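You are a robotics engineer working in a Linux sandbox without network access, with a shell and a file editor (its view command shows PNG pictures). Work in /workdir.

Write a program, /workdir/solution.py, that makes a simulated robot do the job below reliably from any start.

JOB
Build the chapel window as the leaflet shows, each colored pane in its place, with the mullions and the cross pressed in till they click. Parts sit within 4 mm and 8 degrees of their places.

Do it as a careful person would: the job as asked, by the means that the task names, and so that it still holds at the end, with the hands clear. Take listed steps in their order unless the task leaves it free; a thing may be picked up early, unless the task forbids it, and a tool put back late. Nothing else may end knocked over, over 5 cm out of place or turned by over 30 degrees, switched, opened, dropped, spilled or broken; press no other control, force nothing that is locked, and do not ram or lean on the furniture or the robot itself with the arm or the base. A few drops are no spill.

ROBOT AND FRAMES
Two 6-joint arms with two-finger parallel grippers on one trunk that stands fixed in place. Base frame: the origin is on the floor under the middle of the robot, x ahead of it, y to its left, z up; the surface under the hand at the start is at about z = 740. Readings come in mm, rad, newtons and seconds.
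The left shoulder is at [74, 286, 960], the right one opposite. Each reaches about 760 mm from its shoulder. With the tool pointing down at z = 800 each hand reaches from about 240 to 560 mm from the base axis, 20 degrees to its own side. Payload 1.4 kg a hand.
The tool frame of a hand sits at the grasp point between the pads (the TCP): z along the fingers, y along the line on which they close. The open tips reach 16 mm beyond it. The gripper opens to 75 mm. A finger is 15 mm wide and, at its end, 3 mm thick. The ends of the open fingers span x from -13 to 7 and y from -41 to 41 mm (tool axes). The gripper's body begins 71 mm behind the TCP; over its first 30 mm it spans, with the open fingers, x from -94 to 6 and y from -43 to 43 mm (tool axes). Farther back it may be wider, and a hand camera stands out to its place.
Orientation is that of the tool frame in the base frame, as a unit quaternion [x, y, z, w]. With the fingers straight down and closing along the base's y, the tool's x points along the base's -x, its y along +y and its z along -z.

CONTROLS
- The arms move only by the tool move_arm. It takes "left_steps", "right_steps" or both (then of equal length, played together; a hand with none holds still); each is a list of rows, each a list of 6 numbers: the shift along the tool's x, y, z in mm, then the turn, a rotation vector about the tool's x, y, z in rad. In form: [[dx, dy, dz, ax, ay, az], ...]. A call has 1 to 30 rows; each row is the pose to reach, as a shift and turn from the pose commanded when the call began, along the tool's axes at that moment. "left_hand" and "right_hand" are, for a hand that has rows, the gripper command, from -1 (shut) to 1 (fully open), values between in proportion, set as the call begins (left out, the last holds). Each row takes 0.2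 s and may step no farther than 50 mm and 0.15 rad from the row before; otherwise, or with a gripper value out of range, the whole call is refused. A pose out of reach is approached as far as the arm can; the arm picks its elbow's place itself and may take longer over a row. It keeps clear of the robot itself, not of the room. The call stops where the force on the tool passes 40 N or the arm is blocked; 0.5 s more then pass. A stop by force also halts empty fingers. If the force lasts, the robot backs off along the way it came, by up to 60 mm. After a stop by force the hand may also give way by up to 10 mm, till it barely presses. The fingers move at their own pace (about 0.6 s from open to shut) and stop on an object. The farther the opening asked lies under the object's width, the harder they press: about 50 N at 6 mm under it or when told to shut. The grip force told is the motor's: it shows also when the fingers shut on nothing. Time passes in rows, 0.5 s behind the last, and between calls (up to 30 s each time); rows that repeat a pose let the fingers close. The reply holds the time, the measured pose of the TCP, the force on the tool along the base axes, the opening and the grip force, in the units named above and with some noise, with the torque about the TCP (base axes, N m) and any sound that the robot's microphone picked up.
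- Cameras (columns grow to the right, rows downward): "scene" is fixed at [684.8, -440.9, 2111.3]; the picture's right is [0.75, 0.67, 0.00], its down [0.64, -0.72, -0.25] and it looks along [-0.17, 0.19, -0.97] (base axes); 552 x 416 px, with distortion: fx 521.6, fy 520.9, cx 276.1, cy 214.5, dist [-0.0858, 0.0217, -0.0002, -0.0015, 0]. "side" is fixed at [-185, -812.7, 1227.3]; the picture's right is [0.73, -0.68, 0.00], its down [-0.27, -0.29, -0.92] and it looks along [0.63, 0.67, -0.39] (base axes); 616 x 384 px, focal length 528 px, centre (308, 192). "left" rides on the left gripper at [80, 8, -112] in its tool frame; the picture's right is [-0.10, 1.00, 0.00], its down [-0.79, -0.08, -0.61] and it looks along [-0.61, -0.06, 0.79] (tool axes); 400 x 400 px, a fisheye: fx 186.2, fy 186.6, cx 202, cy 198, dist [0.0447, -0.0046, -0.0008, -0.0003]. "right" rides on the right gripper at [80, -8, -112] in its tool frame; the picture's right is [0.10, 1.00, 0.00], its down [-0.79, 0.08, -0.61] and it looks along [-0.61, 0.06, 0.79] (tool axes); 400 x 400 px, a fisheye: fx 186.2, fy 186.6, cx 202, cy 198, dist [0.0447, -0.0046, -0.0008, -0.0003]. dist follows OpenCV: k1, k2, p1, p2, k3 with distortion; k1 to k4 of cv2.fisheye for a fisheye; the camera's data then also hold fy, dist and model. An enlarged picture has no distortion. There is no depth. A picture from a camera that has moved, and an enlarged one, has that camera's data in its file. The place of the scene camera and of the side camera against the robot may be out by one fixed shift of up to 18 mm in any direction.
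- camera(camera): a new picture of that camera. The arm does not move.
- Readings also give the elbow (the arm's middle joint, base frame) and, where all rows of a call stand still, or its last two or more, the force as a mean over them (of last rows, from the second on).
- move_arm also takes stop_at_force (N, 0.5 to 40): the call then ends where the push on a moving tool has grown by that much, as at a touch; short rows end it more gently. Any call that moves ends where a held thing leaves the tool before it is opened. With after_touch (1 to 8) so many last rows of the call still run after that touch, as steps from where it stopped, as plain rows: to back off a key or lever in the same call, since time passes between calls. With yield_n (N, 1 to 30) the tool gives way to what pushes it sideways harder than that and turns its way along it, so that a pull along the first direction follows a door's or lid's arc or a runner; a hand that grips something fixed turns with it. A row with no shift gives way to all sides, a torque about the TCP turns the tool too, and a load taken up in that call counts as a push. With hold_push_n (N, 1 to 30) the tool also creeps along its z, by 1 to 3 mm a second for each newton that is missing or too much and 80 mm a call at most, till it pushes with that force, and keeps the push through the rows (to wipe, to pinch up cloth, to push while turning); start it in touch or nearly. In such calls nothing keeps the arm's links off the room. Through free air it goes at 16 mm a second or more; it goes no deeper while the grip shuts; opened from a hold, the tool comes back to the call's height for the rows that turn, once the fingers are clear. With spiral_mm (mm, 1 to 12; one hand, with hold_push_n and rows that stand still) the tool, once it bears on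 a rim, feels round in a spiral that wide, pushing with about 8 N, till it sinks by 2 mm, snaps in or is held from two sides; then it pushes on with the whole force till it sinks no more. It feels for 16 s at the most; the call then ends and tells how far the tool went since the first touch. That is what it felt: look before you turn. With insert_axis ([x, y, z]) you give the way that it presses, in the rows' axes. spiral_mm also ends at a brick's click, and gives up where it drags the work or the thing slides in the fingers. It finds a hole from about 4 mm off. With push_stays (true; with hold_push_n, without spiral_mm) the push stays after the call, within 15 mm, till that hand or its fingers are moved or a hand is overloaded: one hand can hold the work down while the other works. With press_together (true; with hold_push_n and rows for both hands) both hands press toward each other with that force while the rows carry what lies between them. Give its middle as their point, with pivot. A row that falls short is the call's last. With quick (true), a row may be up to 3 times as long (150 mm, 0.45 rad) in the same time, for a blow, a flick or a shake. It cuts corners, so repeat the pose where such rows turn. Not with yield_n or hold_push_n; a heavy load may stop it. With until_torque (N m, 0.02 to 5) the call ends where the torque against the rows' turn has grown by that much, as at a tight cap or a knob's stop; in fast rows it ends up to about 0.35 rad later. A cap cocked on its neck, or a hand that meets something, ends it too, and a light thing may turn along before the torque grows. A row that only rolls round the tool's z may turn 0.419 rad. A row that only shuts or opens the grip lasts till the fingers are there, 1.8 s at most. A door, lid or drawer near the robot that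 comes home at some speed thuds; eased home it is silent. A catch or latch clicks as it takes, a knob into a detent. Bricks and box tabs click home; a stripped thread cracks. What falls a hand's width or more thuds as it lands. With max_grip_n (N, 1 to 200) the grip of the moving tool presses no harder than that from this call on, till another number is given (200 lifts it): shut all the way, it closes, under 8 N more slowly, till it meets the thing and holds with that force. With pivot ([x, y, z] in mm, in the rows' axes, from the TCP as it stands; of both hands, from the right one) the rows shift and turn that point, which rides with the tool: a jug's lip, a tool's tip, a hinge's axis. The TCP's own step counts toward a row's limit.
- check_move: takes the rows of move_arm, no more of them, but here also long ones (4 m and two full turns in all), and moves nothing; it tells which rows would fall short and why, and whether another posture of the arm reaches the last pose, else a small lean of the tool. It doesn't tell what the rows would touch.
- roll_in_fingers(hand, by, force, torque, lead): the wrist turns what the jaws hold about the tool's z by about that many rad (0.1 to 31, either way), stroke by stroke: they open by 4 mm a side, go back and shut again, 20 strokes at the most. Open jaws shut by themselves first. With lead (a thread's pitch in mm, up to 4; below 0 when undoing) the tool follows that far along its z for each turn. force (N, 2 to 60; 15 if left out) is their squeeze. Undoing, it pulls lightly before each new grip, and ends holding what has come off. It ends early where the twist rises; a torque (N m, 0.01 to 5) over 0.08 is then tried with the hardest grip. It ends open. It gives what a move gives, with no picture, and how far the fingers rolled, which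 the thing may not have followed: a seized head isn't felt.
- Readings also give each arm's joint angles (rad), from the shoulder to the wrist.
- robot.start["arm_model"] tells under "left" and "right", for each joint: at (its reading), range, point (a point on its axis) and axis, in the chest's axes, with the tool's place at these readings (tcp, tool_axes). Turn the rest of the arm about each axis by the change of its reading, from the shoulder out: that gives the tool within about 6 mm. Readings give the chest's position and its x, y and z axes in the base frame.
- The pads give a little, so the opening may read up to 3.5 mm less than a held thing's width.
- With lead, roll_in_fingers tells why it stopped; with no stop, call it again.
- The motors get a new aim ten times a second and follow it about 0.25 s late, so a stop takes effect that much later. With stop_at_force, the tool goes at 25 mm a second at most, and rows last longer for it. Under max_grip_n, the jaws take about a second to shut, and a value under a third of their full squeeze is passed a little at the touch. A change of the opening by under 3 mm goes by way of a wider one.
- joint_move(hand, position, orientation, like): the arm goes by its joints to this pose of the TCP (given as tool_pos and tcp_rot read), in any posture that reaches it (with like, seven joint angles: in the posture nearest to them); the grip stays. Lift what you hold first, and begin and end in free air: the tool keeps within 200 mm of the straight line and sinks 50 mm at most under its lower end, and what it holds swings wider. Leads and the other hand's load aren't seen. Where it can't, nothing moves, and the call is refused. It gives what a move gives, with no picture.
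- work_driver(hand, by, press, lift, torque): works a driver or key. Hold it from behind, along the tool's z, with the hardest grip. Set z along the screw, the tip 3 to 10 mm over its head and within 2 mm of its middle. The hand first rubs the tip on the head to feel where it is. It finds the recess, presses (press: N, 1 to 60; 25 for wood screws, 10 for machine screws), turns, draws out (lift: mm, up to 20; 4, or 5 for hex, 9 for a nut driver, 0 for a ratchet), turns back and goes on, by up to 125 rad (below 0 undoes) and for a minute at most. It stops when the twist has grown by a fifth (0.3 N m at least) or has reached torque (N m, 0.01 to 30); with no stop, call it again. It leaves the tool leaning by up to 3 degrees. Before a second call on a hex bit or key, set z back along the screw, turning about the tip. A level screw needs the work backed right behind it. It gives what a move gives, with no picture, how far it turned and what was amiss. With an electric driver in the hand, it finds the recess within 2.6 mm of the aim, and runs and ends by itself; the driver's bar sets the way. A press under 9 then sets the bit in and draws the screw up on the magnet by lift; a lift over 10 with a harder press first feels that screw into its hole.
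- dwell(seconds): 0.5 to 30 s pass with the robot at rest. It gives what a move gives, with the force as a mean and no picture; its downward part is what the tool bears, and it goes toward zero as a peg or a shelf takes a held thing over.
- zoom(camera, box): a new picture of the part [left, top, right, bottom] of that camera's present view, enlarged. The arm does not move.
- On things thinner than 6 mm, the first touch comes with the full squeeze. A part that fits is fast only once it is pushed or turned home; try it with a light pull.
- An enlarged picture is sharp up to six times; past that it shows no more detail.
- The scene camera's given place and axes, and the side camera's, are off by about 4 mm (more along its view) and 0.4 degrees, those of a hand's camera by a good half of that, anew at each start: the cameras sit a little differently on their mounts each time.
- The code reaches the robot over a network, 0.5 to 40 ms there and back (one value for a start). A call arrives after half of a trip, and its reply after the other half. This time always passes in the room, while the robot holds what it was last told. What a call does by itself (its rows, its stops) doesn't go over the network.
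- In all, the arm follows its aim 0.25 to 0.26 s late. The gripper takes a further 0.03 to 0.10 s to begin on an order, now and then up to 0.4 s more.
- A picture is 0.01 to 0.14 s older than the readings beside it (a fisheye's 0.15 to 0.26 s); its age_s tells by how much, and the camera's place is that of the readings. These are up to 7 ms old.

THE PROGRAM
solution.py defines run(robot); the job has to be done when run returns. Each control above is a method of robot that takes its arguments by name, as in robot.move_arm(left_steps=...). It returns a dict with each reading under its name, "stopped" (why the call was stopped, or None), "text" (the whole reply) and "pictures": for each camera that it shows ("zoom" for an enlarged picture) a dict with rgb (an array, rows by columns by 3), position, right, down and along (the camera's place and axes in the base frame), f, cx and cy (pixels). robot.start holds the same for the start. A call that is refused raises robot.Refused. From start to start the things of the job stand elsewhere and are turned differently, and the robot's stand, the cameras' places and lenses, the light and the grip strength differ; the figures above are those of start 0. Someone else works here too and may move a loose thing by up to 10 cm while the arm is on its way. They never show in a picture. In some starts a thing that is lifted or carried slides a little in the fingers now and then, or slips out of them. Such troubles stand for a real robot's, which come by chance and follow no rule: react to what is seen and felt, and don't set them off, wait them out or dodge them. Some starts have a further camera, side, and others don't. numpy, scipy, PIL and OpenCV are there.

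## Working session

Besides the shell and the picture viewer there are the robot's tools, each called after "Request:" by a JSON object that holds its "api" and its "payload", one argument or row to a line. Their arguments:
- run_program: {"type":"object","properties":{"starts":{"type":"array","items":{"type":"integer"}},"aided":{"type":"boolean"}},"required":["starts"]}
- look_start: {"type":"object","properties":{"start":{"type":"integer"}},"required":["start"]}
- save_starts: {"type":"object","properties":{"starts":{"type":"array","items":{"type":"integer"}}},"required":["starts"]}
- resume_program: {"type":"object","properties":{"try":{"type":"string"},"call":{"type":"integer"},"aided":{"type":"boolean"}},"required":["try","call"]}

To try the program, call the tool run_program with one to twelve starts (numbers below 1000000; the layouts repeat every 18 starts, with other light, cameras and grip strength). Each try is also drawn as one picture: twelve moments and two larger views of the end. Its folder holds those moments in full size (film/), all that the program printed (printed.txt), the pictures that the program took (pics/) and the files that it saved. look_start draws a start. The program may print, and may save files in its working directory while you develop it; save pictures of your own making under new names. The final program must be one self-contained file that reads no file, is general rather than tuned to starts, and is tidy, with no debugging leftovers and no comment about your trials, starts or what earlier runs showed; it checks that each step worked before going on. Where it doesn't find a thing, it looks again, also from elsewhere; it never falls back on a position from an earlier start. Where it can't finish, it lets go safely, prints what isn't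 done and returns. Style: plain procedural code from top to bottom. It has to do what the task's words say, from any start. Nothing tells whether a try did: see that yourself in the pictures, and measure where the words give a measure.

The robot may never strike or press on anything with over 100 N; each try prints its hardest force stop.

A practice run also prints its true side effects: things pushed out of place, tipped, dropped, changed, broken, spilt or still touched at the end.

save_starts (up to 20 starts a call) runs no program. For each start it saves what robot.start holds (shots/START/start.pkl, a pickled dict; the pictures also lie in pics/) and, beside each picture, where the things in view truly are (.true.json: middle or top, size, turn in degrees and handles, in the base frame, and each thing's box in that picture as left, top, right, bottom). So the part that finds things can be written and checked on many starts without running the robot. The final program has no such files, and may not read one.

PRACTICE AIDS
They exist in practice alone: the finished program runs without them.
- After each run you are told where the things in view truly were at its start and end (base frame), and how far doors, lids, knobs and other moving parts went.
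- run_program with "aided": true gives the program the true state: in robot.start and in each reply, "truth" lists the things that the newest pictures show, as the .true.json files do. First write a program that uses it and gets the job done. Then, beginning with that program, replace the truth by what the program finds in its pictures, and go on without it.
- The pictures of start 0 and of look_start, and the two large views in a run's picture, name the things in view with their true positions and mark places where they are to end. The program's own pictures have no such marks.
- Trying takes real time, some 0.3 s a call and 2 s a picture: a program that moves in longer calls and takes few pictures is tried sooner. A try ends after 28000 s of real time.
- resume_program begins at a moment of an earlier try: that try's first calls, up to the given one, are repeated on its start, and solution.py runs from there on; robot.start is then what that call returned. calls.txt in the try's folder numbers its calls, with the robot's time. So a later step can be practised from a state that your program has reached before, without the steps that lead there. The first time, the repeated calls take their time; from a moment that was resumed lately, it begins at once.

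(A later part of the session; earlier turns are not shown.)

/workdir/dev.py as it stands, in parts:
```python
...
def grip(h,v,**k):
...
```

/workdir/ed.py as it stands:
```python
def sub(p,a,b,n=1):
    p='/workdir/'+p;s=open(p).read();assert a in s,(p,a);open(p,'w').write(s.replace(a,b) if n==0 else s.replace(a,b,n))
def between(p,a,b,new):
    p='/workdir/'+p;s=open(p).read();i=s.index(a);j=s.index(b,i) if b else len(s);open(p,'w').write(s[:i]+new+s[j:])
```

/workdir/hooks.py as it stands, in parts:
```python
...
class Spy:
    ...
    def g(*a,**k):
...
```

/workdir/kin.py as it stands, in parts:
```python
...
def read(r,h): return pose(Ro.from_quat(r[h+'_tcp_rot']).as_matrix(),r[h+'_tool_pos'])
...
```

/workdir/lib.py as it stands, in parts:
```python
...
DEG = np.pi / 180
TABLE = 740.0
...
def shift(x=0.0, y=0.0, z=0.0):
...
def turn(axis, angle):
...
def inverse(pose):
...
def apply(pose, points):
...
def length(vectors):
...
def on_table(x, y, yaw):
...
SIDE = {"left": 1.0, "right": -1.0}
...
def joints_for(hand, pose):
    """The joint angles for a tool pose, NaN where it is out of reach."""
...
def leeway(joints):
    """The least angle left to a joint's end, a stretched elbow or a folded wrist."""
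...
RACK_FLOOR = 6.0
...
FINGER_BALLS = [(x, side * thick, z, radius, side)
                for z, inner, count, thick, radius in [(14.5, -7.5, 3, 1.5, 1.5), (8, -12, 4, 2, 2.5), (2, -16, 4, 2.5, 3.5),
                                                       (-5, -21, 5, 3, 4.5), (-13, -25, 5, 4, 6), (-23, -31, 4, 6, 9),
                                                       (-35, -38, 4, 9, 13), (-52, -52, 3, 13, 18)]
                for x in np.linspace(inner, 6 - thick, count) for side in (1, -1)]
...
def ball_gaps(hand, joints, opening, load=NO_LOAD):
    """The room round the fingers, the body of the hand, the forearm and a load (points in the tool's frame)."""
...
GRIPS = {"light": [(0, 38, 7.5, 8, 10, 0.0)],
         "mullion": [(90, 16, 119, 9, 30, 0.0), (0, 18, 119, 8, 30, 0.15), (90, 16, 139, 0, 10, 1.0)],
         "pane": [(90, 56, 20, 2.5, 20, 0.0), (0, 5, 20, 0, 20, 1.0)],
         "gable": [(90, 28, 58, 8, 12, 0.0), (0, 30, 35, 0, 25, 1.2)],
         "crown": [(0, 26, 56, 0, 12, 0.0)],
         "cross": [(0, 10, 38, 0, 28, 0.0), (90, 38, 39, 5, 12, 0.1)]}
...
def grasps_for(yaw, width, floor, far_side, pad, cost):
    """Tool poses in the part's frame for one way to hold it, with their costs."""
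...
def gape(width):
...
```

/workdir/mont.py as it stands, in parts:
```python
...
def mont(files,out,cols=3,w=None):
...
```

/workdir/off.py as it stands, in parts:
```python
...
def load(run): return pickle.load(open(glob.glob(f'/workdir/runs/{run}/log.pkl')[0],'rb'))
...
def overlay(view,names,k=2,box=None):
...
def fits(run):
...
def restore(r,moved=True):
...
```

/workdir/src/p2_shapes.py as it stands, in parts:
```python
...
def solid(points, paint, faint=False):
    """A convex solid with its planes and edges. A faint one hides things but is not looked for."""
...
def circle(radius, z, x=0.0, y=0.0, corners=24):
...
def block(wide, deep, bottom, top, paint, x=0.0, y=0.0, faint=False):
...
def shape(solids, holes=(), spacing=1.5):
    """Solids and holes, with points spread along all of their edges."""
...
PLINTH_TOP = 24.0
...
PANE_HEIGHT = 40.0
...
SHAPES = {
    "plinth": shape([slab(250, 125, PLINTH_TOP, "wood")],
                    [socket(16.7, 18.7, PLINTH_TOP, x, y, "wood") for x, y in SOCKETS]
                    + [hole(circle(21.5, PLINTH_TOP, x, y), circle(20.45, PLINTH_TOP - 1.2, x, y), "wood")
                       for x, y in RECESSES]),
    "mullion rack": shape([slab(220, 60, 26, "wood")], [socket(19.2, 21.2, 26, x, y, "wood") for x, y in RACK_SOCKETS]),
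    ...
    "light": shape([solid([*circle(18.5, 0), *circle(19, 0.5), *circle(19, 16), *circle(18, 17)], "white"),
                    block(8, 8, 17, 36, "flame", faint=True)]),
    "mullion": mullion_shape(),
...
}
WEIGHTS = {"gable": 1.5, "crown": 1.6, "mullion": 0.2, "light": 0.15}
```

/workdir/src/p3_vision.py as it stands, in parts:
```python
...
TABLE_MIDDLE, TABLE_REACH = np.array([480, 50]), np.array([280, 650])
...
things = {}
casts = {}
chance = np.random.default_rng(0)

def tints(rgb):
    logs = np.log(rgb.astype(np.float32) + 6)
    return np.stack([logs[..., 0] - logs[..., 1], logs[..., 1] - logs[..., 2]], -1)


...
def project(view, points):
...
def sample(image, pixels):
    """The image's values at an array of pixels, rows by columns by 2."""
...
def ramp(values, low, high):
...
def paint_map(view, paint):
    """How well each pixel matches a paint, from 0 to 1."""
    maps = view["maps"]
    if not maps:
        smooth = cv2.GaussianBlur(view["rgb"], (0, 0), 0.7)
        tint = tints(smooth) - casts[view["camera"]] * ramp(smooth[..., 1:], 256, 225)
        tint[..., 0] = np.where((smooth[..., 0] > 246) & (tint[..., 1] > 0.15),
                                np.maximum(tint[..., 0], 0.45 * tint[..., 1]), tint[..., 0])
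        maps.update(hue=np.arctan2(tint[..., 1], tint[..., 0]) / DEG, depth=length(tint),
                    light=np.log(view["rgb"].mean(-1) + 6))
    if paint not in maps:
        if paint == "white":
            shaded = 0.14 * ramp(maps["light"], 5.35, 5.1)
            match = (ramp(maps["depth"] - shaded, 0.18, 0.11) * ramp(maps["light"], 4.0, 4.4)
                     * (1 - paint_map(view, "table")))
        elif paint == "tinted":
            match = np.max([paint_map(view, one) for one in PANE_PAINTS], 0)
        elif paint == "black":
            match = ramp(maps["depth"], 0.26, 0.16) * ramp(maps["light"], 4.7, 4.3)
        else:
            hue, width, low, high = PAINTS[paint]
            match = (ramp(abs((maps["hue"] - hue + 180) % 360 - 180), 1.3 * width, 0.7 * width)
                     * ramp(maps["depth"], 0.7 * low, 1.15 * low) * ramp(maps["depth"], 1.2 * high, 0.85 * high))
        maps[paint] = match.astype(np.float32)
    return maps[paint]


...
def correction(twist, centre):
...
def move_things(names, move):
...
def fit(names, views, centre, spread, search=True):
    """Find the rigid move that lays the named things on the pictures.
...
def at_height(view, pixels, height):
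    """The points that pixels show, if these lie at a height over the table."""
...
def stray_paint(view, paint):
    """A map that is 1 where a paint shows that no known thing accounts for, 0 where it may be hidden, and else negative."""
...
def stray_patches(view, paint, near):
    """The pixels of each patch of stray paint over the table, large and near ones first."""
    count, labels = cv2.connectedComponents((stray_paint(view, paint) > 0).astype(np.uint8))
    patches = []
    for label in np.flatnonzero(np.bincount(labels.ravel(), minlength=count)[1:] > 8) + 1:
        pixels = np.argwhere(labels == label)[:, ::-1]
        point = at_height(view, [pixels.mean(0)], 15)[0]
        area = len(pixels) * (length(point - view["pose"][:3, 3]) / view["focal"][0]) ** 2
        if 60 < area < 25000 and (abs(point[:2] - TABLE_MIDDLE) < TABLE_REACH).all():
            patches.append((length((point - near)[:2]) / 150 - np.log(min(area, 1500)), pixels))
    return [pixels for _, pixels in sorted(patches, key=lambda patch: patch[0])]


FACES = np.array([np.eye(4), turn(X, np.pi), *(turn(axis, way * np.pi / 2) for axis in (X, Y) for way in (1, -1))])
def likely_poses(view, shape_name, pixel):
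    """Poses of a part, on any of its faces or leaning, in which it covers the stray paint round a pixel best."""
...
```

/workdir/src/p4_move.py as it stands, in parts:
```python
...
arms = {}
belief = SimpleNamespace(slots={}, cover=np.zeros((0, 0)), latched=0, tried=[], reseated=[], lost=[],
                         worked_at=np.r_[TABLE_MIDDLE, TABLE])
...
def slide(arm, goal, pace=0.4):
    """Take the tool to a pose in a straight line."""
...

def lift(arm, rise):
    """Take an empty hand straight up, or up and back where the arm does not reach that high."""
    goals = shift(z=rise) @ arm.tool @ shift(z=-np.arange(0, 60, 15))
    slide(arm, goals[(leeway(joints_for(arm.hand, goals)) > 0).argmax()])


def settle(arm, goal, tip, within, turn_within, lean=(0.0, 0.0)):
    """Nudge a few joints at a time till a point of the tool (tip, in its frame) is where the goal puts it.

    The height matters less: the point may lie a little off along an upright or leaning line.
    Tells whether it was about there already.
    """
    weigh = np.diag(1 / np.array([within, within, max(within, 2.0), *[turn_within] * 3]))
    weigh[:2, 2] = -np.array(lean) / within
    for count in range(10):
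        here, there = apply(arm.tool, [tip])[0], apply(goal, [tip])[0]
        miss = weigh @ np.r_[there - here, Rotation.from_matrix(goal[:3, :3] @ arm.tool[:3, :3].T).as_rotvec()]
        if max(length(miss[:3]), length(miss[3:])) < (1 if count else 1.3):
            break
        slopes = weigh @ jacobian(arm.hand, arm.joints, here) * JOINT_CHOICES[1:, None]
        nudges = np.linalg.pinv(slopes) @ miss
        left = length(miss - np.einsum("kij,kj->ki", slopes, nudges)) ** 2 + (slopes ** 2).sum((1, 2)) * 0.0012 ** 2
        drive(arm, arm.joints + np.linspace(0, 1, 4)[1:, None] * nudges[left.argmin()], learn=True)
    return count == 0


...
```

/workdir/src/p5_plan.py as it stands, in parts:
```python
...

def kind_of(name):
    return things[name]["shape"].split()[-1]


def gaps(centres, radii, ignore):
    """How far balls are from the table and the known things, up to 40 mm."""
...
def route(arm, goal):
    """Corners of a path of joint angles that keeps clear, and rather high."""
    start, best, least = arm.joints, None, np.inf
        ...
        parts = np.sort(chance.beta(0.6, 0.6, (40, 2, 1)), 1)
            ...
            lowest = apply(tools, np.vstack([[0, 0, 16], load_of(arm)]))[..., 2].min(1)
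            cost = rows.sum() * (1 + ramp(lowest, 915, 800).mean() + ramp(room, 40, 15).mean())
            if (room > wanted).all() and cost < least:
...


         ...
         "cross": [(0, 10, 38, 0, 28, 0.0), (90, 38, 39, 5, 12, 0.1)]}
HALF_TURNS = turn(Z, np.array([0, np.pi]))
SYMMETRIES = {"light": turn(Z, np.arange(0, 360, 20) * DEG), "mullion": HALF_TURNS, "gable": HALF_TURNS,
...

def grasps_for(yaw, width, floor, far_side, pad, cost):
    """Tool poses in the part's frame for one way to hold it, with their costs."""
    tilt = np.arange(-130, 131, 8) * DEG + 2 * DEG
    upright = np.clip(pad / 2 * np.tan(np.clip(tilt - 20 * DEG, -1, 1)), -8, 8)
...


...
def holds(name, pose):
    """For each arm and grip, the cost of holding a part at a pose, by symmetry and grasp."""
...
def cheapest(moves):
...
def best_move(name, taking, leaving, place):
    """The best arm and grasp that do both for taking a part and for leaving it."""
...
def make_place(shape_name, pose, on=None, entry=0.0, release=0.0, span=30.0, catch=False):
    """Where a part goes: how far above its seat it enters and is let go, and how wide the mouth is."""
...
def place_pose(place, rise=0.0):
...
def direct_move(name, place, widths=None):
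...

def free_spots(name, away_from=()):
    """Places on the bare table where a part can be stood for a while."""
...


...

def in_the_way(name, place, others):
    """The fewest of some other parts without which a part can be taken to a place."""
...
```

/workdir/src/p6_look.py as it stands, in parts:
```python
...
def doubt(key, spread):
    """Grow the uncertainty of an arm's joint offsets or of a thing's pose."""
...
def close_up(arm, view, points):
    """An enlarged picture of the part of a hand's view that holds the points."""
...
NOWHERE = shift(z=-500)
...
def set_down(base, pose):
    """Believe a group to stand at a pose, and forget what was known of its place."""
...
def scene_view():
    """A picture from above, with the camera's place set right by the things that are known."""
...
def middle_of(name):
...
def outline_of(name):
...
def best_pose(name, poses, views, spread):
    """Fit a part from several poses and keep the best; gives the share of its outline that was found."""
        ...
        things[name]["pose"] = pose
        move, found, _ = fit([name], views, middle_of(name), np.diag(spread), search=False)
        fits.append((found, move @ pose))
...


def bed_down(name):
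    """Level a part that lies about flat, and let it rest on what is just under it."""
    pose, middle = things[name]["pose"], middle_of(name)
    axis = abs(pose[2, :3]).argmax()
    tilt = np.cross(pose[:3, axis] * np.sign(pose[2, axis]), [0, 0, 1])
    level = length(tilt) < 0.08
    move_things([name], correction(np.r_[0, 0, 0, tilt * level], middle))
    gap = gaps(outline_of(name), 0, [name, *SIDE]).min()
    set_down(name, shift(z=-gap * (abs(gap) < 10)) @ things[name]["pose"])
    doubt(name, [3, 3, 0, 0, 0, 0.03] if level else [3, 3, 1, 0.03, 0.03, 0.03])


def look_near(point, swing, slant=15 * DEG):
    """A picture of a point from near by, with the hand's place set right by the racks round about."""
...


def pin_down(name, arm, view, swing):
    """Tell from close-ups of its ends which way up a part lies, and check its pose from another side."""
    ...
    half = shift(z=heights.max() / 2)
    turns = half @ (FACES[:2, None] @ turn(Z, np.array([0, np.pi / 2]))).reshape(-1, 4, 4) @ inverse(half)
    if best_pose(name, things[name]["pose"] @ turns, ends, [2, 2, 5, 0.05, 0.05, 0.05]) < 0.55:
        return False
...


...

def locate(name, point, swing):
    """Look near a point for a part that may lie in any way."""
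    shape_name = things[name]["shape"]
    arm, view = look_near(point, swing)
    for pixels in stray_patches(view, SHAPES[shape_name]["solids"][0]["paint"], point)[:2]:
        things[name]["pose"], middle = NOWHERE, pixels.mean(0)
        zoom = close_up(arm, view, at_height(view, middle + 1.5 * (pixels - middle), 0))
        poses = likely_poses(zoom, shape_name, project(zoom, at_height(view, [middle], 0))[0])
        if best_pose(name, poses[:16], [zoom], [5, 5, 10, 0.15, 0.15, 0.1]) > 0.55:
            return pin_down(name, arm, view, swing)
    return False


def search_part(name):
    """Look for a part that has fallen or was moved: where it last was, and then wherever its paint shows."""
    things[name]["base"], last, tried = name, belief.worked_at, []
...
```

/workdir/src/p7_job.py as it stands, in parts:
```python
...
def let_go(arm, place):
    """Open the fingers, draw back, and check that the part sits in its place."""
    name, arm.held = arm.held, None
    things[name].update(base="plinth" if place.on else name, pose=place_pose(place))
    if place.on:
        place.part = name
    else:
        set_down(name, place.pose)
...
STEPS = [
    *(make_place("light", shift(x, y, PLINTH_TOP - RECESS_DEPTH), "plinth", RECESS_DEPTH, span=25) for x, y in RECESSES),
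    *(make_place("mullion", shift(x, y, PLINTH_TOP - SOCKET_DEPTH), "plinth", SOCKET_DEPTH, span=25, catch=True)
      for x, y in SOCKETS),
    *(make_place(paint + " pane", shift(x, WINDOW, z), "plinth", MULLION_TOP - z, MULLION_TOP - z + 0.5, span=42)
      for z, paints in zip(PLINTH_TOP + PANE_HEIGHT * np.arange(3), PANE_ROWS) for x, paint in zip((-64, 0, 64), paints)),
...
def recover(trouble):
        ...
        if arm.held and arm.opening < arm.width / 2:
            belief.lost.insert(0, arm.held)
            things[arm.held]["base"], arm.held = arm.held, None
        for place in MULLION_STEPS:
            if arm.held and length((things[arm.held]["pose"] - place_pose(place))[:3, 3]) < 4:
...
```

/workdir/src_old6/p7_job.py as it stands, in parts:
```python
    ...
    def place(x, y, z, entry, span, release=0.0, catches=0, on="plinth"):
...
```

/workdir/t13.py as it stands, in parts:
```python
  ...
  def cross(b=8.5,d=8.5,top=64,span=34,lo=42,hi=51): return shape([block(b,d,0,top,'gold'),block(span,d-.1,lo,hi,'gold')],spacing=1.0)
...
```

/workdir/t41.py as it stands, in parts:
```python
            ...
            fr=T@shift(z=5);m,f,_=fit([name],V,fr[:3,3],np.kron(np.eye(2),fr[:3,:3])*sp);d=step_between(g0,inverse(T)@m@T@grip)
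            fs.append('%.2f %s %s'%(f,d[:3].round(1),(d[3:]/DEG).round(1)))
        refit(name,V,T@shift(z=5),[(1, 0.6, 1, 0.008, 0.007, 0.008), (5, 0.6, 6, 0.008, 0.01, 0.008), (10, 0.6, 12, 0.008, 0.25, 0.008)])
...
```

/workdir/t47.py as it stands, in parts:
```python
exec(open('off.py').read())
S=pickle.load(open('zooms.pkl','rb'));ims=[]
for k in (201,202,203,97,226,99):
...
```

View /workdir/v/a.png

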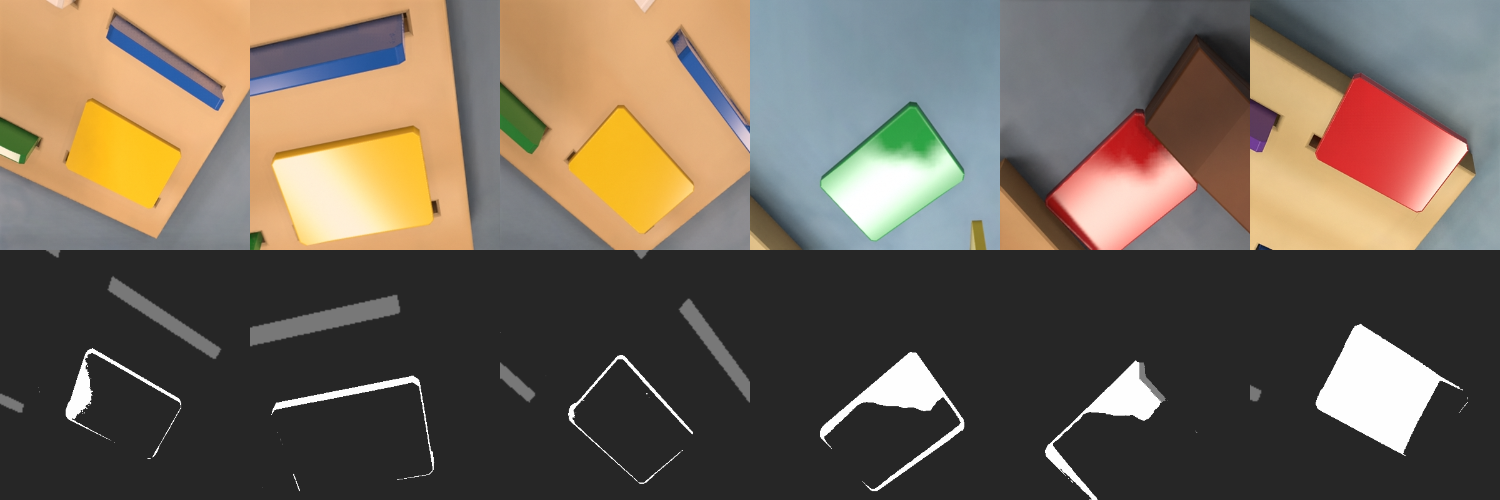

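```bash
cd /workdir && python3 - <<'E'
from ed import *
sub('src/p3_vision.py','np.maximum(tint[..., 0], 0.45 * tint[..., 1]), tint[..., 0])','np.maximum(tint[..., 0], np.minimum(0.45 * tint[..., 1], 0.24)), tint[..., 0])')
sub('src/p3_vision.py','(abs(point[:2] - TABLE_MIDDLE) < TABLE_REACH).all()','(abs(point[:2] - TABLE_MIDDLE) < TABLE_REACH + 40).all()')
between('src/p3_vision.py','FACES = ',None,'''def likely_poses(view, name, pixel, wobble):
    """Poses in which a part covers the stray paint round a pixel best: at rest on the table or a rack, or leaning."""
    form = SHAPES[things[name]["shape"]]
    paint = form["solids"][0]["paint"]
    inside = np.vstack([chance.dirichlet([0.7 / len(part["points"])] * len(part["points"]), 60) @ part["points"]
                        for part in form["solids"] if part["paint"] == paint])
    middle, stray = inside.mean(0), cv2.GaussianBlur(stray_paint(view, paint), (0, 0), 2)
    poses = (turn(Z, np.arange(0, 360, 30) * DEG)[:, None] @ RESTS[kind_of(name)]).reshape(-1, 4, 4)
    poses[:, :3, 3] = [at_height(view, [pixel], -apply(pose, inside - middle)[:, 2].min())[0] for pose in poses]
    eye, reach = view["pose"][:3, 3], length(inside - middle).max()
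    for scatter in np.repeat([1.0, 0.6, 0.35, 0.2, 0.1], 4):
        noise = chance.normal(size=(len(poses), 40, 6)) * scatter * (np.arange(40) > 0)[:, None]
        tries = poses[:, None].repeat(40, 1)
        turns = Rotation.from_rotvec((noise[..., 3:] * [wobble, wobble, 0.3]).reshape(-1, 3)).as_matrix()
        tries[..., :3, :3] = turns.reshape(-1, 40, 3, 3) @ tries[..., :3, :3]
        tries[..., :2, 3] += 0.2 * reach * noise[..., :2]
        floor = TABLE + chance.choice([0, PLINTH_TOP], tries.shape[:2]) + 3 * noise[..., 2]
        rise = (floor - apply(tries, form["points"] - middle)[..., 2].min(-1)) * (np.arange(40) > 0)
        ways = eye - tries[..., :3, 3]
        tries[..., :3, 3] += ways * (rise / ways[..., 2])[..., None]
        pixels = project(view, apply(tries, inside - middle))
        spread = pixels - pixels.mean(-2, keepdims=True)
        scores = (abs(np.linalg.det(spread.swapaxes(-1, -2) @ spread)) ** 0.3
                  * sample(stray, pixels.reshape(-1, len(inside), 2)).mean(1).reshape(len(poses), -1))
        poses, best = tries[np.arange(len(poses)), scores.argmax(1)], scores.max(1)
    return poses[np.argsort(-best)[:16]] @ shift(*-middle)
''')
sub('src/p2_shapes.py','block(8, 8, 17, 36, "flame", faint=True)','solid([*circle(5.5, 17, corners=8), (0, 0, 36)], "flame", faint=True)')
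sub('src/p2_shapes.py','WEIGHTS = {"gable": 1.5, "crown": 1.6, "mullion": 0.2, "light": 0.15}','''WEIGHTS = {"gable": 1.5, "crown": 1.6, "mullion": 0.2, "light": 0.15}

# The ways in which each kind of part comes to rest, upright first, and the turns that leave it as it was.
RESTS = {kind: np.array([np.eye(4), *(turn(axis, angle * DEG) for axis, angle in tilts)])
         for kind, tilts in {"light": [(Y, 90), (Y, 133)], "mullion": [(X, 90), (Y, 90)], "pane": [(X, 90)],
                             "cross": [(X, 90), (Y, 69), (Y, 132)], "gable": [(X, 90)], "crown": [(X, 90)]}.items()}
HALF_TURNS = turn(Z, np.array([0, np.pi]))
SYMMETRIES = {"light": turn(Z, np.arange(0, 360, 20) * DEG), "mullion": HALF_TURNS, "gable": HALF_TURNS,
              "cross": HALF_TURNS, "crown": HALF_TURNS,
              "pane": np.concatenate([HALF_TURNS, HALF_TURNS @ shift(z=PANE_HEIGHT) @ turn(X, np.pi)])}''')
between('src/p5_plan.py','HALF_TURNS = turn','\n\ndef grasps_for','')
sub('src/p5_plan.py','''def kind_of(name):
    return things[name]["shape"].split()[-1]


''','')
sub('src/p3_vision.py','''def tints(rgb):''','''def kind_of(name):
    return things[name]["shape"].split()[-1]


def tints(rgb):''')
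sub('src/p6_look.py','turns = half @ (FACES[:2, None] @ turn(Z, np.array([0, np.pi / 2]))).reshape(-1, 4, 4) @ inverse(half)',
 'turns = half @ turn(X, np.array([0, 0, np.pi, np.pi])) @ turn(Z, np.array([0, 1, 0, 1]) * np.pi / 2) @ inverse(half)')
E
cat > t46.py <<'E'
exec(open('off.py').read())
S=pickle.load(open('zooms.pkl','rb'));ims=[]
K=[int(a) for a in sys.argv[1:]] or [0,3,6,16,22,28,304,324,116,120,122,126,131,137,150,165,97,99,201,202,203,211,212,213,226,227,228,101,104,106,107,110,221,224,225,94,114,386,390,240,250,268]
for k in K:
    run,r,f0=S[k];z=restore(r,False)[0];name=r['names'][0];sh=things[name]['shape'];t=time.time();R=[]
    for w in (0,.3):
        things[name]['pose']=NOWHERE
        f=best_pose(name,likely_poses(z,name,np.array([200.,200]),w),[z],[5,5,8,.02+w/2,.02+w/2,.1]);R.append((f,things[name]['pose'],middle_of(name)))
    print(k,sh,'%.2f ->'%f0,' | '.join('%.2f %s %s'%(f,m.round(),p[2,:3].round(2)) for f,p,m in R),'%.0fs'%(time.time()-t))
    f,things[name]['pose'],_=R[0] if R[0][0]>.7 else max(R,key=lambda r:r[0])
    im=cv2.resize(overlay(z,[name],1),(280,280),interpolation=cv2.INTER_AREA);cv2.putText(im,'%d %.2f'%(k,f),(2,14),0,.5,(0,255,255),1);ims.append(im)
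mont(ims,'v/a.png',7)
E
python3 t46.py
```

```text
0 light 0.19 -> 0.99 [488. 320. 760.] [-0.01 -0.    1.  ] | 0.78 [478. 318. 768.] [ 0.1  -0.49  0.87] 5s
3 light 0.24 -> 0.98 [487. 320. 761.] [ 0.   -0.01  1.  ] | 0.74 [478. 317. 763.] [0.26 0.64 0.73] 4s
6 light 0.21 -> 0.92 [486. 322. 762.] [-0.   -0.01  1.  ] | 0.79 [487. 324. 754.] [-0.44  0.11 -0.89] 4s
16 light 0.09 -> 0.95 [485. 321. 761.] [0. 0. 1.] | 0.75 [479. 329. 765.] [0.03 0.37 0.93] 4s
22 light 0.27 -> 0.38 [485. 321. 748.] [-0.73 -0.   -0.68] | 0.44 [487. 319. 748.] [-0.61  0.43 -0.66] 4s
28 light 0.41 -> 1.00 [483. 321. 761.] [0. 0. 1.] | 0.54 [474. 321. 763.] [ 0.47 -0.19  0.86] 4s
304 light 0.32 -> 1.00 [530. 415. 760.] [0.   0.01 1.  ] | 0.76 [519. 420. 766.] [-0.11  0.7   0.71] 3s
324 light 0.25 -> 0.97 [529. 418. 760.] [-0.01 -0.01  1.  ] | 0.79 [529. 414. 752.] [-0.06  0.45 -0.89] 4s
116 light 0.05 -> 0.98 [517.  88. 755.] [-0.71 -0.02 -0.7 ] | 0.42 [516.  82. 755.] [-0.49 -0.01 -0.87] 5s
120 light 0.14 -> 1.00 [518.  92. 755.] [-0.72  0.02 -0.7 ] | 0.58 [519.  83. 756.] [ 0.28 -0.64 -0.72] 4s
122 light 0.11 -> 0.71 [514.  75. 760.] [-1.    0.    0.06] | 1.00 [511.  82. 772.] [-0.63 -0.32  0.71] 5s
126 light 0.31 -> 1.00 [518.  91. 754.] [-0.72  0.03 -0.7 ] | 0.68 [517.  89. 756.] [ 0.5   0.26 -0.83] 4s
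131 light 0.16 -> 0.76 [514.  84. 762.] [-0.73 -0.   -0.68] | 0.75 [499.  85. 776.] [-0.68  0.21  0.7 ] 4s
137 light 0.06 -> 0.99 [519.  93. 755.] [-0.7   0.   -0.71] | 0.42 [523.  84. 750.] [-0.68 -0.02 -0.73] 4s
150 light 0.11 -> 1.00 [519.  94. 756.] [-0.7  -0.   -0.71] | 0.64 [510.  88. 778.] [ 0.72 -0.12  0.69] 4s
165 light 0.24 -> 0.40 [523.  84. 751.] [-0.73  0.   -0.68] | 0.39 [512.  94. 765.] [0.72 0.13 0.69] 3s
97 green pane 0.49 -> 0.41 [331. -31. 745.] [0.01 1.   0.  ] | 0.43 [326. -49. 758.] [-0.1   0.02 -0.99] 3s
99 red pane 0.86 -> 0.87 [ 307. -208.  742.] [-0.  1.  0.] | 0.85 [ 299. -210.  759.] [ 0.1   0.99 -0.05] 4s
201 yellow pane 0.32 -> 0.99 [ 472. -317.  766.] [-0.    1.    0.01] | 0.94 [ 472. -317.  763.] [-0.24 -0.67  0.71] 3s
202 yellow pane 0.47 -> 0.22 [ 468. -302.  758.] [0. 0. 1.] | 0.32 [ 485. -299.  759.] [0.22 0.79 0.57] 5s
203 yellow pane 0.47 -> 0.16 [ 471. -320.  762.] [ 0. -0.  1.] | 0.98 [ 476. -317.  755.] [-0.08 -0.92  0.39] 3s
211 yellow pane 0.16 -> 1.00 [ 472. -317.  766.] [-0.01  1.    0.01] | 1.00 [ 478. -317.  753.] [-0.07  0.98 -0.18] 4s
212 yellow pane 0.64 -> 0.77 [ 472. -317.  766.] [-0.01  1.    0.01] | 0.44 [ 477. -302.  771.] [ 0.85 -0.43  0.31] 4s
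213 yellow pane 0.57 -> 0.99 [ 472. -317.  766.] [-0.01  1.    0.  ] | 0.99 [ 472. -317.  766.] [-0.01  1.    0.  ] 3s
226 red pane 0.31 -> 0.44 [298. -88. 741.] [-0.    1.    0.01] | 0.38 [ 266. -104.  769.] [ 0.73 -0.46  0.5 ] 3s
227 red pane 0.96 -> 0.96 [295. -89. 744.] [0.01 1.   0.01] | 0.96 [295. -89. 744.] [ 0.01 -1.   -0.01] 3s
228 red pane 0.22 -> 0.40 [ 292. -105.  758.] [-0.  0.  1.] | 0.27 [ 278. -113.  772.] [ 0.67 -0.21  0.71] 3s
101 cross 0.59 -> 1.00 [378.  62. 768.] [-0.75 -0.   -0.66] | 1.00 [378.  62. 768.] [-0.75 -0.   -0.66] 6s
104 cross 0.73 -> 0.99 [378.  62. 768.] [-0.75 -0.   -0.66] | 0.95 [377.  62. 768.] [-0.76 -0.   -0.65] 6s
106 cross 0.19 -> 0.42 [378.  57. 761.] [-0.75 -0.03 -0.66] | 0.74 [379.  63. 770.] [-0.75 -0.   -0.67] 7s
107 cross 0.18 -> 0.40 [379.  61. 768.] [-0.73  0.01 -0.68] | 0.54 [379.  61. 767.] [-0.75  0.05 -0.66] 7s
110 cross 0.60 -> 1.00 [378.  62. 768.] [-0.75 -0.   -0.67] | 0.96 [379.  62. 767.] [-0.75 -0.   -0.66] 7s
221 cross 0.26 -> 0.99 [326. 168. 790.] [ 0. -0.  1.] | 0.93 [326. 168. 788.] [-0.02 -0.02  1.  ] 7s
224 cross 0.34 -> 0.67 [330. 160. 781.] [-0.  0.  1.] | 0.67 [328. 167. 788.] [-0.01 -0.02  1.  ] 5s
225 cross 0.91 -> 0.92 [326. 168. 791.] [ 0. -0.  1.] | 0.92 [326. 168. 791.] [ 0. -0.  1.] 5s
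94 mullion 0.99 -> 0.86 [507. 137. 851.] [-0.01  0.04  1.  ] | 0.93 [513. 135. 839.] [ 0.05  0.   -1.  ] 5s
114 mullion 0.80 -> 0.99 [580.  63. 749.] [-1. -0. -0.] | 0.93 [580.  62. 749.] [-1.   -0.   -0.02] 5s
386 mullion 0.27 -> 0.46 [689.  93. 742.] [-1.    0.02 -0.01] | 0.48 [555.  95. 821.] [ 0.69 -0.34  0.64] 7s
390 mullion 0.55 -> 0.88 [689. 110. 759.] [-0.03  1.    0.01] | 0.33 [581.  65. 791.] [-0.15 -0.78  0.6 ] 7s
240 gable 0.61 -> 0.16 [177. -29. 779.] [0. 1. 0.] | 0.19 [171. -30. 813.] [0.31 0.47 0.83] 5s
250 gable 0.47 -> 0.29 [190.  46. 782.] [-0.  1.  0.] | 0.29 [226.  -3. 825.] [ 0.72  0.69 -0.1 ] 6s
268 gable 0.22 -> 0.14 [ 226. -141.  782.] [ 0.02  1.   -0.  ] | 0.27 [ 231. -224.  827.] [-0.33  0.88  0.35] 6s
```

```bash
cd /workdir && python3 - <<'E'
from ed import *
sub('src/p6_look.py','move, found, _ = fit([name], views, middle_of(name), np.diag(spread), search=False)','move, found, _ = fit([name], views, middle_of(name), np.diag(spread))')
sub('t46.py','[5,5,8,.02+w/2,.02+w/2,.1]','[3,3,6,.01+w/3,.01+w/3,.06]')
E
python3 t46.py 22 122 131 165 97 99 202 203 212 226 228 106 107 224 94 114 386 390 3 116
```

```text
22 light 0.27 -> 1.00 [483. 321. 762.] [-0.  0.  1.] | 0.99 [483. 321. 762.] [-0.01 -0.01  1.  ] 5s
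122 light 0.11 -> 0.40 [513. 106. 781.] [-1.    0.   -0.01] | 0.96 [518.  94. 759.] [-0.32 -0.64 -0.7 ] 5s
131 light 0.16 -> 0.89 [520.  92. 754.] [-0.73  0.   -0.69] | 0.78 [517.  86. 761.] [-0.65 -0.44 -0.62] 5s
165 light 0.24 -> 0.60 [508.  86. 771.] [-1.   -0.   -0.01] | 0.44 [513.  93. 765.] [-0.44 -0.48  0.76] 5s
97 green pane 0.49 -> 0.87 [329. -32. 745.] [-0.    1.   -0.01] | 0.35 [299. -43. 768.] [ 0.75 -0.57  0.33] 5s
99 red pane 0.86 -> 0.91 [ 312. -218.  744.] [0.01 1.   0.  ] | 0.88 [ 299. -218.  760.] [ 0.6   0.77 -0.21] 4s
202 yellow pane 0.47 -> 0.25 [ 465. -300.  762.] [-0.   -0.01  1.  ] | 0.80 [ 480. -312.  751.] [ 0.34 -0.94  0.05] 4s
203 yellow pane 0.47 -> 0.19 [ 470. -322.  755.] [0. 0. 1.] | 1.00 [ 475. -318.  755.] [-0.11  0.94  0.32] 4s
212 yellow pane 0.64 -> 0.73 [ 472. -316.  767.] [-0.    1.   -0.01] | 0.67 [ 473. -309.  764.] [-0.65  0.76  0.04] 4s
226 red pane 0.31 -> 0.44 [297. -87. 741.] [0. 1. 0.] | 0.32 [ 276. -111.  769.] [-0.42  0.26  0.87] 4s
228 red pane 0.22 -> 0.49 [298. -88. 740.] [0. 1. 0.] | 0.52 [ 285. -111.  770.] [ 0.91  0.26 -0.33] 4s
106 cross 0.19 -> 0.74 [379.  62. 769.] [-0.74  0.   -0.67] | 0.74 [379.  62. 769.] [-0.74 -0.   -0.67] 6s
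107 cross 0.18 -> 0.64 [377.  61. 769.] [-0.75 -0.   -0.67] | 0.55 [382.  60. 763.] [-0.74  0.01 -0.67] 6s
224 cross 0.34 -> 0.68 [333. 154. 776.] [-0.    0.02  1.  ] | 0.71 [326. 168. 790.] [-0.01 -0.01  1.  ] 6s
94 mullion 0.99 -> 1.00 [512. 136. 840.] [-0.04  0.01  1.  ] | 1.00 [512. 136. 840.] [ 0.04 -0.02  1.  ] 7s
114 mullion 0.80 -> 0.99 [580.  63. 749.] [-1. -0. -0.] | 0.93 [580.  64. 749.] [-1.    0.    0.01] 7s
386 mullion 0.27 -> 0.85 [659. 109. 774.] [0. 1. 0.] | 0.75 [617. 111. 802.] [0.21 0.74 0.64] 6s
390 mullion 0.55 -> 0.84 [696. 114. 757.] [-1.  0. -0.] | 0.85 [692. 109. 751.] [-0.97 -0.22  0.11] 6s
3 light 0.24 -> 0.99 [487. 320. 760.] [-0.  0.  1.] | 0.78 [477. 317. 763.] [-0.24 -0.63  0.74] 4s
116 light 0.05 -> 0.46 [513.  82. 771.] [ 0. -0.  1.] | 0.45 [517.  79. 752.] [-0.56  0.08 -0.82] 6s
```

```bash
cd /workdir && python3 - <<'E'
from ed import *
sub('src/p3_vision.py','np.argsort(-best)[:16]','np.argsort(-best)[:28]')
sub('src/p6_look.py','[2, 2, 5, 0.05, 0.05, 0.05]) < 0.55','[1, 1, 3, 0.02, 0.02, 0.02]) < 0.55')
between('src/p6_look.py','def bed_down','def look_near','''def bed_down(name):
    """Square up a part that lies about as it would at rest, and put it on what is just under it."""
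    pose, middle = things[name]["pose"], middle_of(name)
    ups = (RESTS[kind_of(name)][:, None] @ SYMMETRIES[kind_of(name)])[..., 2, :3].reshape(-1, 3) @ pose[:3, :3].T
    tilt = np.cross(ups[ups[:, 2].argmax()], [0, 0, 1])
    level = length(tilt) < 0.08
    move_things([name], correction(np.r_[0, 0, 0, tilt * level], middle))
    gap = gaps(outline_of(name), 0, [name, *SIDE]).min()
    set_down(name, shift(z=-gap * (abs(gap) < 10)) @ things[name]["pose"])
    doubt(name, [3, 3, 0, 0, 0, 0.03] if level else [3, 3, 1, 0.03, 0.03, 0.03])


''')
between('src/p6_look.py','def locate','def search_part','''def locate(name, point, swing):
    """Look near a point for a part that may lie in any way."""
    arm, view = look_near(point, swing, (15 + 20 * abs(swing)) * DEG)
    for pixels in stray_patches(view, SHAPES[things[name]["shape"]]["solids"][0]["paint"], point)[:2]:
        middle = pixels.mean(0)
        zoom = close_up(arm, view, at_height(view, middle + 1.5 * (pixels - middle), 0))
        for wobble in (0.0, 0.3):
            things[name]["pose"] = NOWHERE
            poses = likely_poses(zoom, name, project(zoom, at_height(view, [middle], 0))[0], wobble)
            if best_pose(name, poses, [zoom], [2, 2, 6, 0.01 + wobble / 3, 0.01 + wobble / 3, 0.06]) > 0.65:
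                return pin_down(name, arm, view, swing)
    return False


''')
between('src/p5_plan.py','def free_spots','def in_the_way','''def free_spots(name, away_from=(), rest=np.eye(4)):
    """Places on the bare table where a part can be left for a while."""
    view, shape_name = scene_view(), things[name]["shape"]
    points = apply(rest, SHAPES[shape_name]["points"])
    low, high = points.min(0), points.max(0)
    half, rest = (high - low) / 2 + 28, shift(*-(low + high)[:2] / 2, -low[2]) @ rest
    probes = [(x * half[0], y * half[1], 0) for x in np.linspace(-1, 1, 9) for y in np.linspace(-1, 1, 9)]
    poses = on_table(*chance.uniform((250, -520, -np.pi), (640, 560, np.pi), (1500, 3)).T)
    bare = (sample(paint_map(view, "table"), project(view, apply(poses, probes))) > 0.3).mean(1) > 0.95
    bare &= gaps(apply(poses @ shift(z=12), probes), 0, [name, *SIDE]).min(1) > 3
    for point in away_from:
        bare &= length(poses[:, :2, 3] - point[:2]) > 200
    return [make_place(shape_name, pose @ rest) for pose in poses[bare][:150]]


def move_by_table(names, place, away_from=()):
    """The first of the moves that take one of some like parts to a place, with a new grasp after each."""
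    taking = {name: holds(name, things[name]["pose"]) for name in names}
    fallen = any(abs(things[name]["pose"][2, 2]) < 0.9 for name in names) or things[names[0]]["pose"][2, 2] < 0
    spots = [spot for rest in RESTS[kind_of(names[0])][:3 if fallen else 1]
             for spot in free_spots(names[0], away_from, rest)]
    between = [holds(names[0], spot.pose) for spot in spots]
    leaving = holds(names[0], place_pose(place, place.release))
    for _ in range(3):
        onward = [1.5 + best_move(names[0], costs, leaving, place).cost for costs in between]
        leaving = {key: np.vstack([leaving[key], *(costs[key] + more for costs, more in zip(between, onward))]).min(0)[None]
                   for key in leaving}
    moves = []
    for name, (spot, costs, more) in itertools.product(names, zip(spots, between, onward)):
        moves.append(best_move(name, taking[name], costs, spot))
        moves[-1].cost += more
    return cheapest(moves)


''')
sub('src/p5_plan.py','''    fallen = any(abs(things[name]["pose"][2, 2]) < 0.9 for name in names) or things[names[0]]["pose"][2, 2] < 0
''','''    fallen = any(things[name]["pose"][2, 2] < 0.9 for name in names)
''')
sub('src/p5_plan.py','''cost = rows.sum() * (1 + ramp(lowest, 915, 800).mean() + ramp(room, 40, 15).mean())''',
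'''cost = rows.sum() * (1 + (ramp(lowest, 915, 800) + 3 * ramp(lowest, 1000, 1200) + ramp(room, 40, 15)).mean())''')
sub('src/p5_plan.py','keeps clear, and rather high.','keeps clear, a hand\'s width or two over the table.')
between('src/p4_move.py','def lift(','def settle','''def lift(arm, rise):
    """Take a hand straight up, or up and back where the arm does not reach that high."""
    for up, back in itertools.product((rise, rise / 2), (0, 15, 30, 45)):
        goal = shift(z=up) @ arm.tool @ shift(z=-back)
        if leeway(joints_for(arm.hand, goal)) > 0:
            return slide(arm, goal)


''')
sub('src/p7_job.py','''            belief.lost.insert(0, arm.held)
            things[arm.held]["base"], arm.held = arm.held, None
''','''            name, arm.held = arm.held, None
            belief.lost.insert(0, name)
            things[name]["base"] = name
            move_things([name], shift(z=min(0, TABLE + RACK_FLOOR - outline_of(name)[:, 2].min())))
''')
E
cat > t48.py <<'E'
exec(open('off.py').read())
import os
def load_ck(run,call):
    st,b,A,c,_,parts=pickle.load(open(f'runs/{run}/ck{call:04d}.pkl','rb'));things.clear();things.update(st);vars(belief).update(b);casts.update(c)
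    for h in A: arms[h]=SimpleNamespace(robot=None,**A[h])
    belief.tried=[]
    F=fits(run);r=[r for r in F.values() if r['views'][0]['camera']=='scene'][0];v=dict(r['views'][0],maps={},rgb=cv2.imread(r['dir']+'/view%03d.png'%r['views'][0]['id'])[:,:,::-1].astype(np.float32))
    globals()['scene_view']=lambda:v
def plan(name,place):
    t=time.time()
    for k in range(4):
        m=direct_move(name,place)
        if m.cost>1.8: m=cheapest([m,move_by_table([name],place)])
        if not np.isfinite(m.cost): print('   none','%.0fs'%(time.time()-t),'taking',{(h,g[1]):int(np.isfinite(c).sum()) for (h,g),c in holds(name,things[name]['pose']).items()});return
        print('   ',m.arm.hand,m.grip[1],'tilt %.0f'%(np.arccos(-m.grasp[2,2])/DEG),'cost %.1f'%m.cost,'->',m.place.on or (m.place.pose[:3,3].round(),m.place.pose[2,:3].round(1)),'%.0fs'%(time.time()-t))
        if m.place is place: return
        things[name]['pose']=m.place.pose
if __name__=='__main__':
  for run,call,name,step in (('030_start20',505,'mullion 1',2),('030_start22',146,'pane 9',7),('030_start22',374,'cross',-1),('030_start25',563,'pane 3',10),('030_start25',751,'pane 9',7),('030_start29',481,'mullion 1',2),('030_start29',779,'pane 5',13),('030_start20',614,'pane 4',6)):
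    c=max(int(f[2:6]) for f in os.listdir('runs/'+run) if f.startswith('ck') and int(f[2:6])<=call);load_ck(run,c)
    print(run,c,name,middle_of(name).round(),things[name]['pose'][2,:3].round(2));plan(name,STEPS[step])
  load_ck('030_start25',34);things['light 1']['pose']=on_table(517,88,3)@shift(z=24.5)@RESTS['light'][2];print('light');plan('light 1',STEPS[0])
E
python3 t48.py
```

```text
030_start20 504 mullion 1 [533. 223. 748.] [ 1. -0. -0.]
   none 17s taking {('left', 16): 0, ('left', 18): 0, ('right', 16): 0, ('right', 18): 0}
030_start22 145 pane 9 [ 306. -203.  759.] [ 0.01  0.98 -0.21]
   none 12s taking {('left', 56): 0, ('left', 5): 0, ('right', 56): 0, ('right', 5): 0}
030_start22 373 cross [380.  66. 766.] [-0.75 -0.01 -0.67]
   none 14s taking {('left', 10): 0, ('left', 38): 0, ('right', 10): 0, ('right', 38): 0}
030_start25 562 pane 3 [ 469. -312.  765.] [0. 1. 0.]
    right 56 tilt 100 cost 4.1 -> plinth 10s
030_start25 750 pane 9 [293. -87. 743.] [-0. -1.  0.]
   none 11s taking {('left', 56): 0, ('left', 5): 0, ('right', 56): 0, ('right', 5): 0}
030_start29 480 mullion 1 [677. 102. 759.] [-0.98 -0.01  0.2 ]
   none 20s taking {('left', 16): 0, ('left', 18): 0, ('right', 16): 0, ('right', 18): 0}
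030_start29 778 pane 5 [ 552. -295.  743.] [ 0. -1.  0.]
    right 56 tilt 104 cost 5.1 -> (array([ 288., -476.,  742.]), array([0., 1., 0.])) 11s
    right 56 tilt 56 cost 1.4 -> plinth 11s
030_start20 613 pane 4 [327. -31. 743.] [ 0. -1.  0.]
    left 56 tilt 80 cost 2.2 -> plinth 10s
light
    left 38 tilt 104 cost 8.3 -> (array([324., 447., 759.]), array([-1.,  0.,  0.])) 43s
    left 38 tilt 48 cost 0.8 -> plinth 43s
```

```bash
cd /workdir && cat > t49.py <<'E'
__name__='x';exec(open('t48.py').read())
ims=[]
for run,c,name in (('030_start20',504,'mullion 1'),('030_start22',145,'pane 9'),('030_start22',373,'cross'),('030_start25',750,'pane 9'),('030_start29',480,'mullion 1')):
    load_ck(run,c);m=middle_of(name);im=np.full((400,400,3),255,np.uint8)
    for n,t in things.items():
        for s in SHAPES[t['shape']]['solids']:
            if t['base'] in SIDE: continue
            P=apply(t['pose'],s['points'])[:,:2]-m[:2];h=cv2.convexHull((200-P[:,::-1]*1.2).astype(np.int32));cv2.polylines(im,[h],True,(0,0,255) if n==name else (0,0,0))
    ims.append(im);poses=things[name]['pose']@SYMMETRIES[kind_of(name)][:,None]
    for hand in SIDE:
      for g in GRIPS[kind_of(name)]:
        T=(poses@grasps_for(*g)[0]).reshape(-1,4,4);J=joints_for(hand,shift(z=np.array([0,16,55])[:,None,None])@T);ok=leeway(J).min(0)>.05
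        if ok.any():
            f,b=(p.min((0,2)) for p in np.split(ball_gaps(hand,J[:,ok],gape(g[1])),[len(FINGER_BALLS)],-1))
            print(run,name,hand,g[:3],ok.sum(),'best fingers',f[b>4].max(initial=-99).round(1),'best body',b.max().round(1))
cv2.imwrite('v/a.png',np.hstack(ims))
E
python3 t49.py
```

```text
030_start20 mullion 1 left (0, 18, 119) 31 best fingers -99.0 best body 3.9
030_start22 pane 9 left (90, 56, 20) 29 best fingers -99.0 best body 2.9
030_start22 pane 9 left (0, 5, 20) 5 best fingers -99.0 best body -35.9
030_start22 pane 9 right (90, 56, 20) 36 best fingers -1.9 best body 40.0
030_start22 pane 9 right (0, 5, 20) 2 best fingers -99.0 best body -45.2
030_start22 cross left (90, 38, 39) 2 best fingers -99.0 best body -29.2
030_start22 cross right (0, 10, 38) 1 best fingers -99.0 best body -23.7
030_start22 cross right (90, 38, 39) 3 best fingers -99.0 best body -25.9
030_start25 pane 9 left (90, 56, 20) 26 best fingers -9.1 best body 40.0
030_start25 pane 9 right (90, 56, 20) 48 best fingers -9.7 best body 40.0
030_start29 mullion 1 left (90, 16, 119) 41 best fingers -99.0 best body -9.1
030_start29 mullion 1 left (0, 18, 119) 7 best fingers -99.0 best body -9.5
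030_start29 mullion 1 left (90, 16, 139) 28 best fingers -99.0 best body -5.1
030_start29 mullion 1 right (90, 16, 119) 27 best fingers -99.0 best body -9.1
030_start29 mullion 1 right (0, 18, 119) 7 best fingers -99.0 best body -9.5
030_start29 mullion 1 right (90, 16, 139) 24 best fingers -99.0 best body -5.1
```

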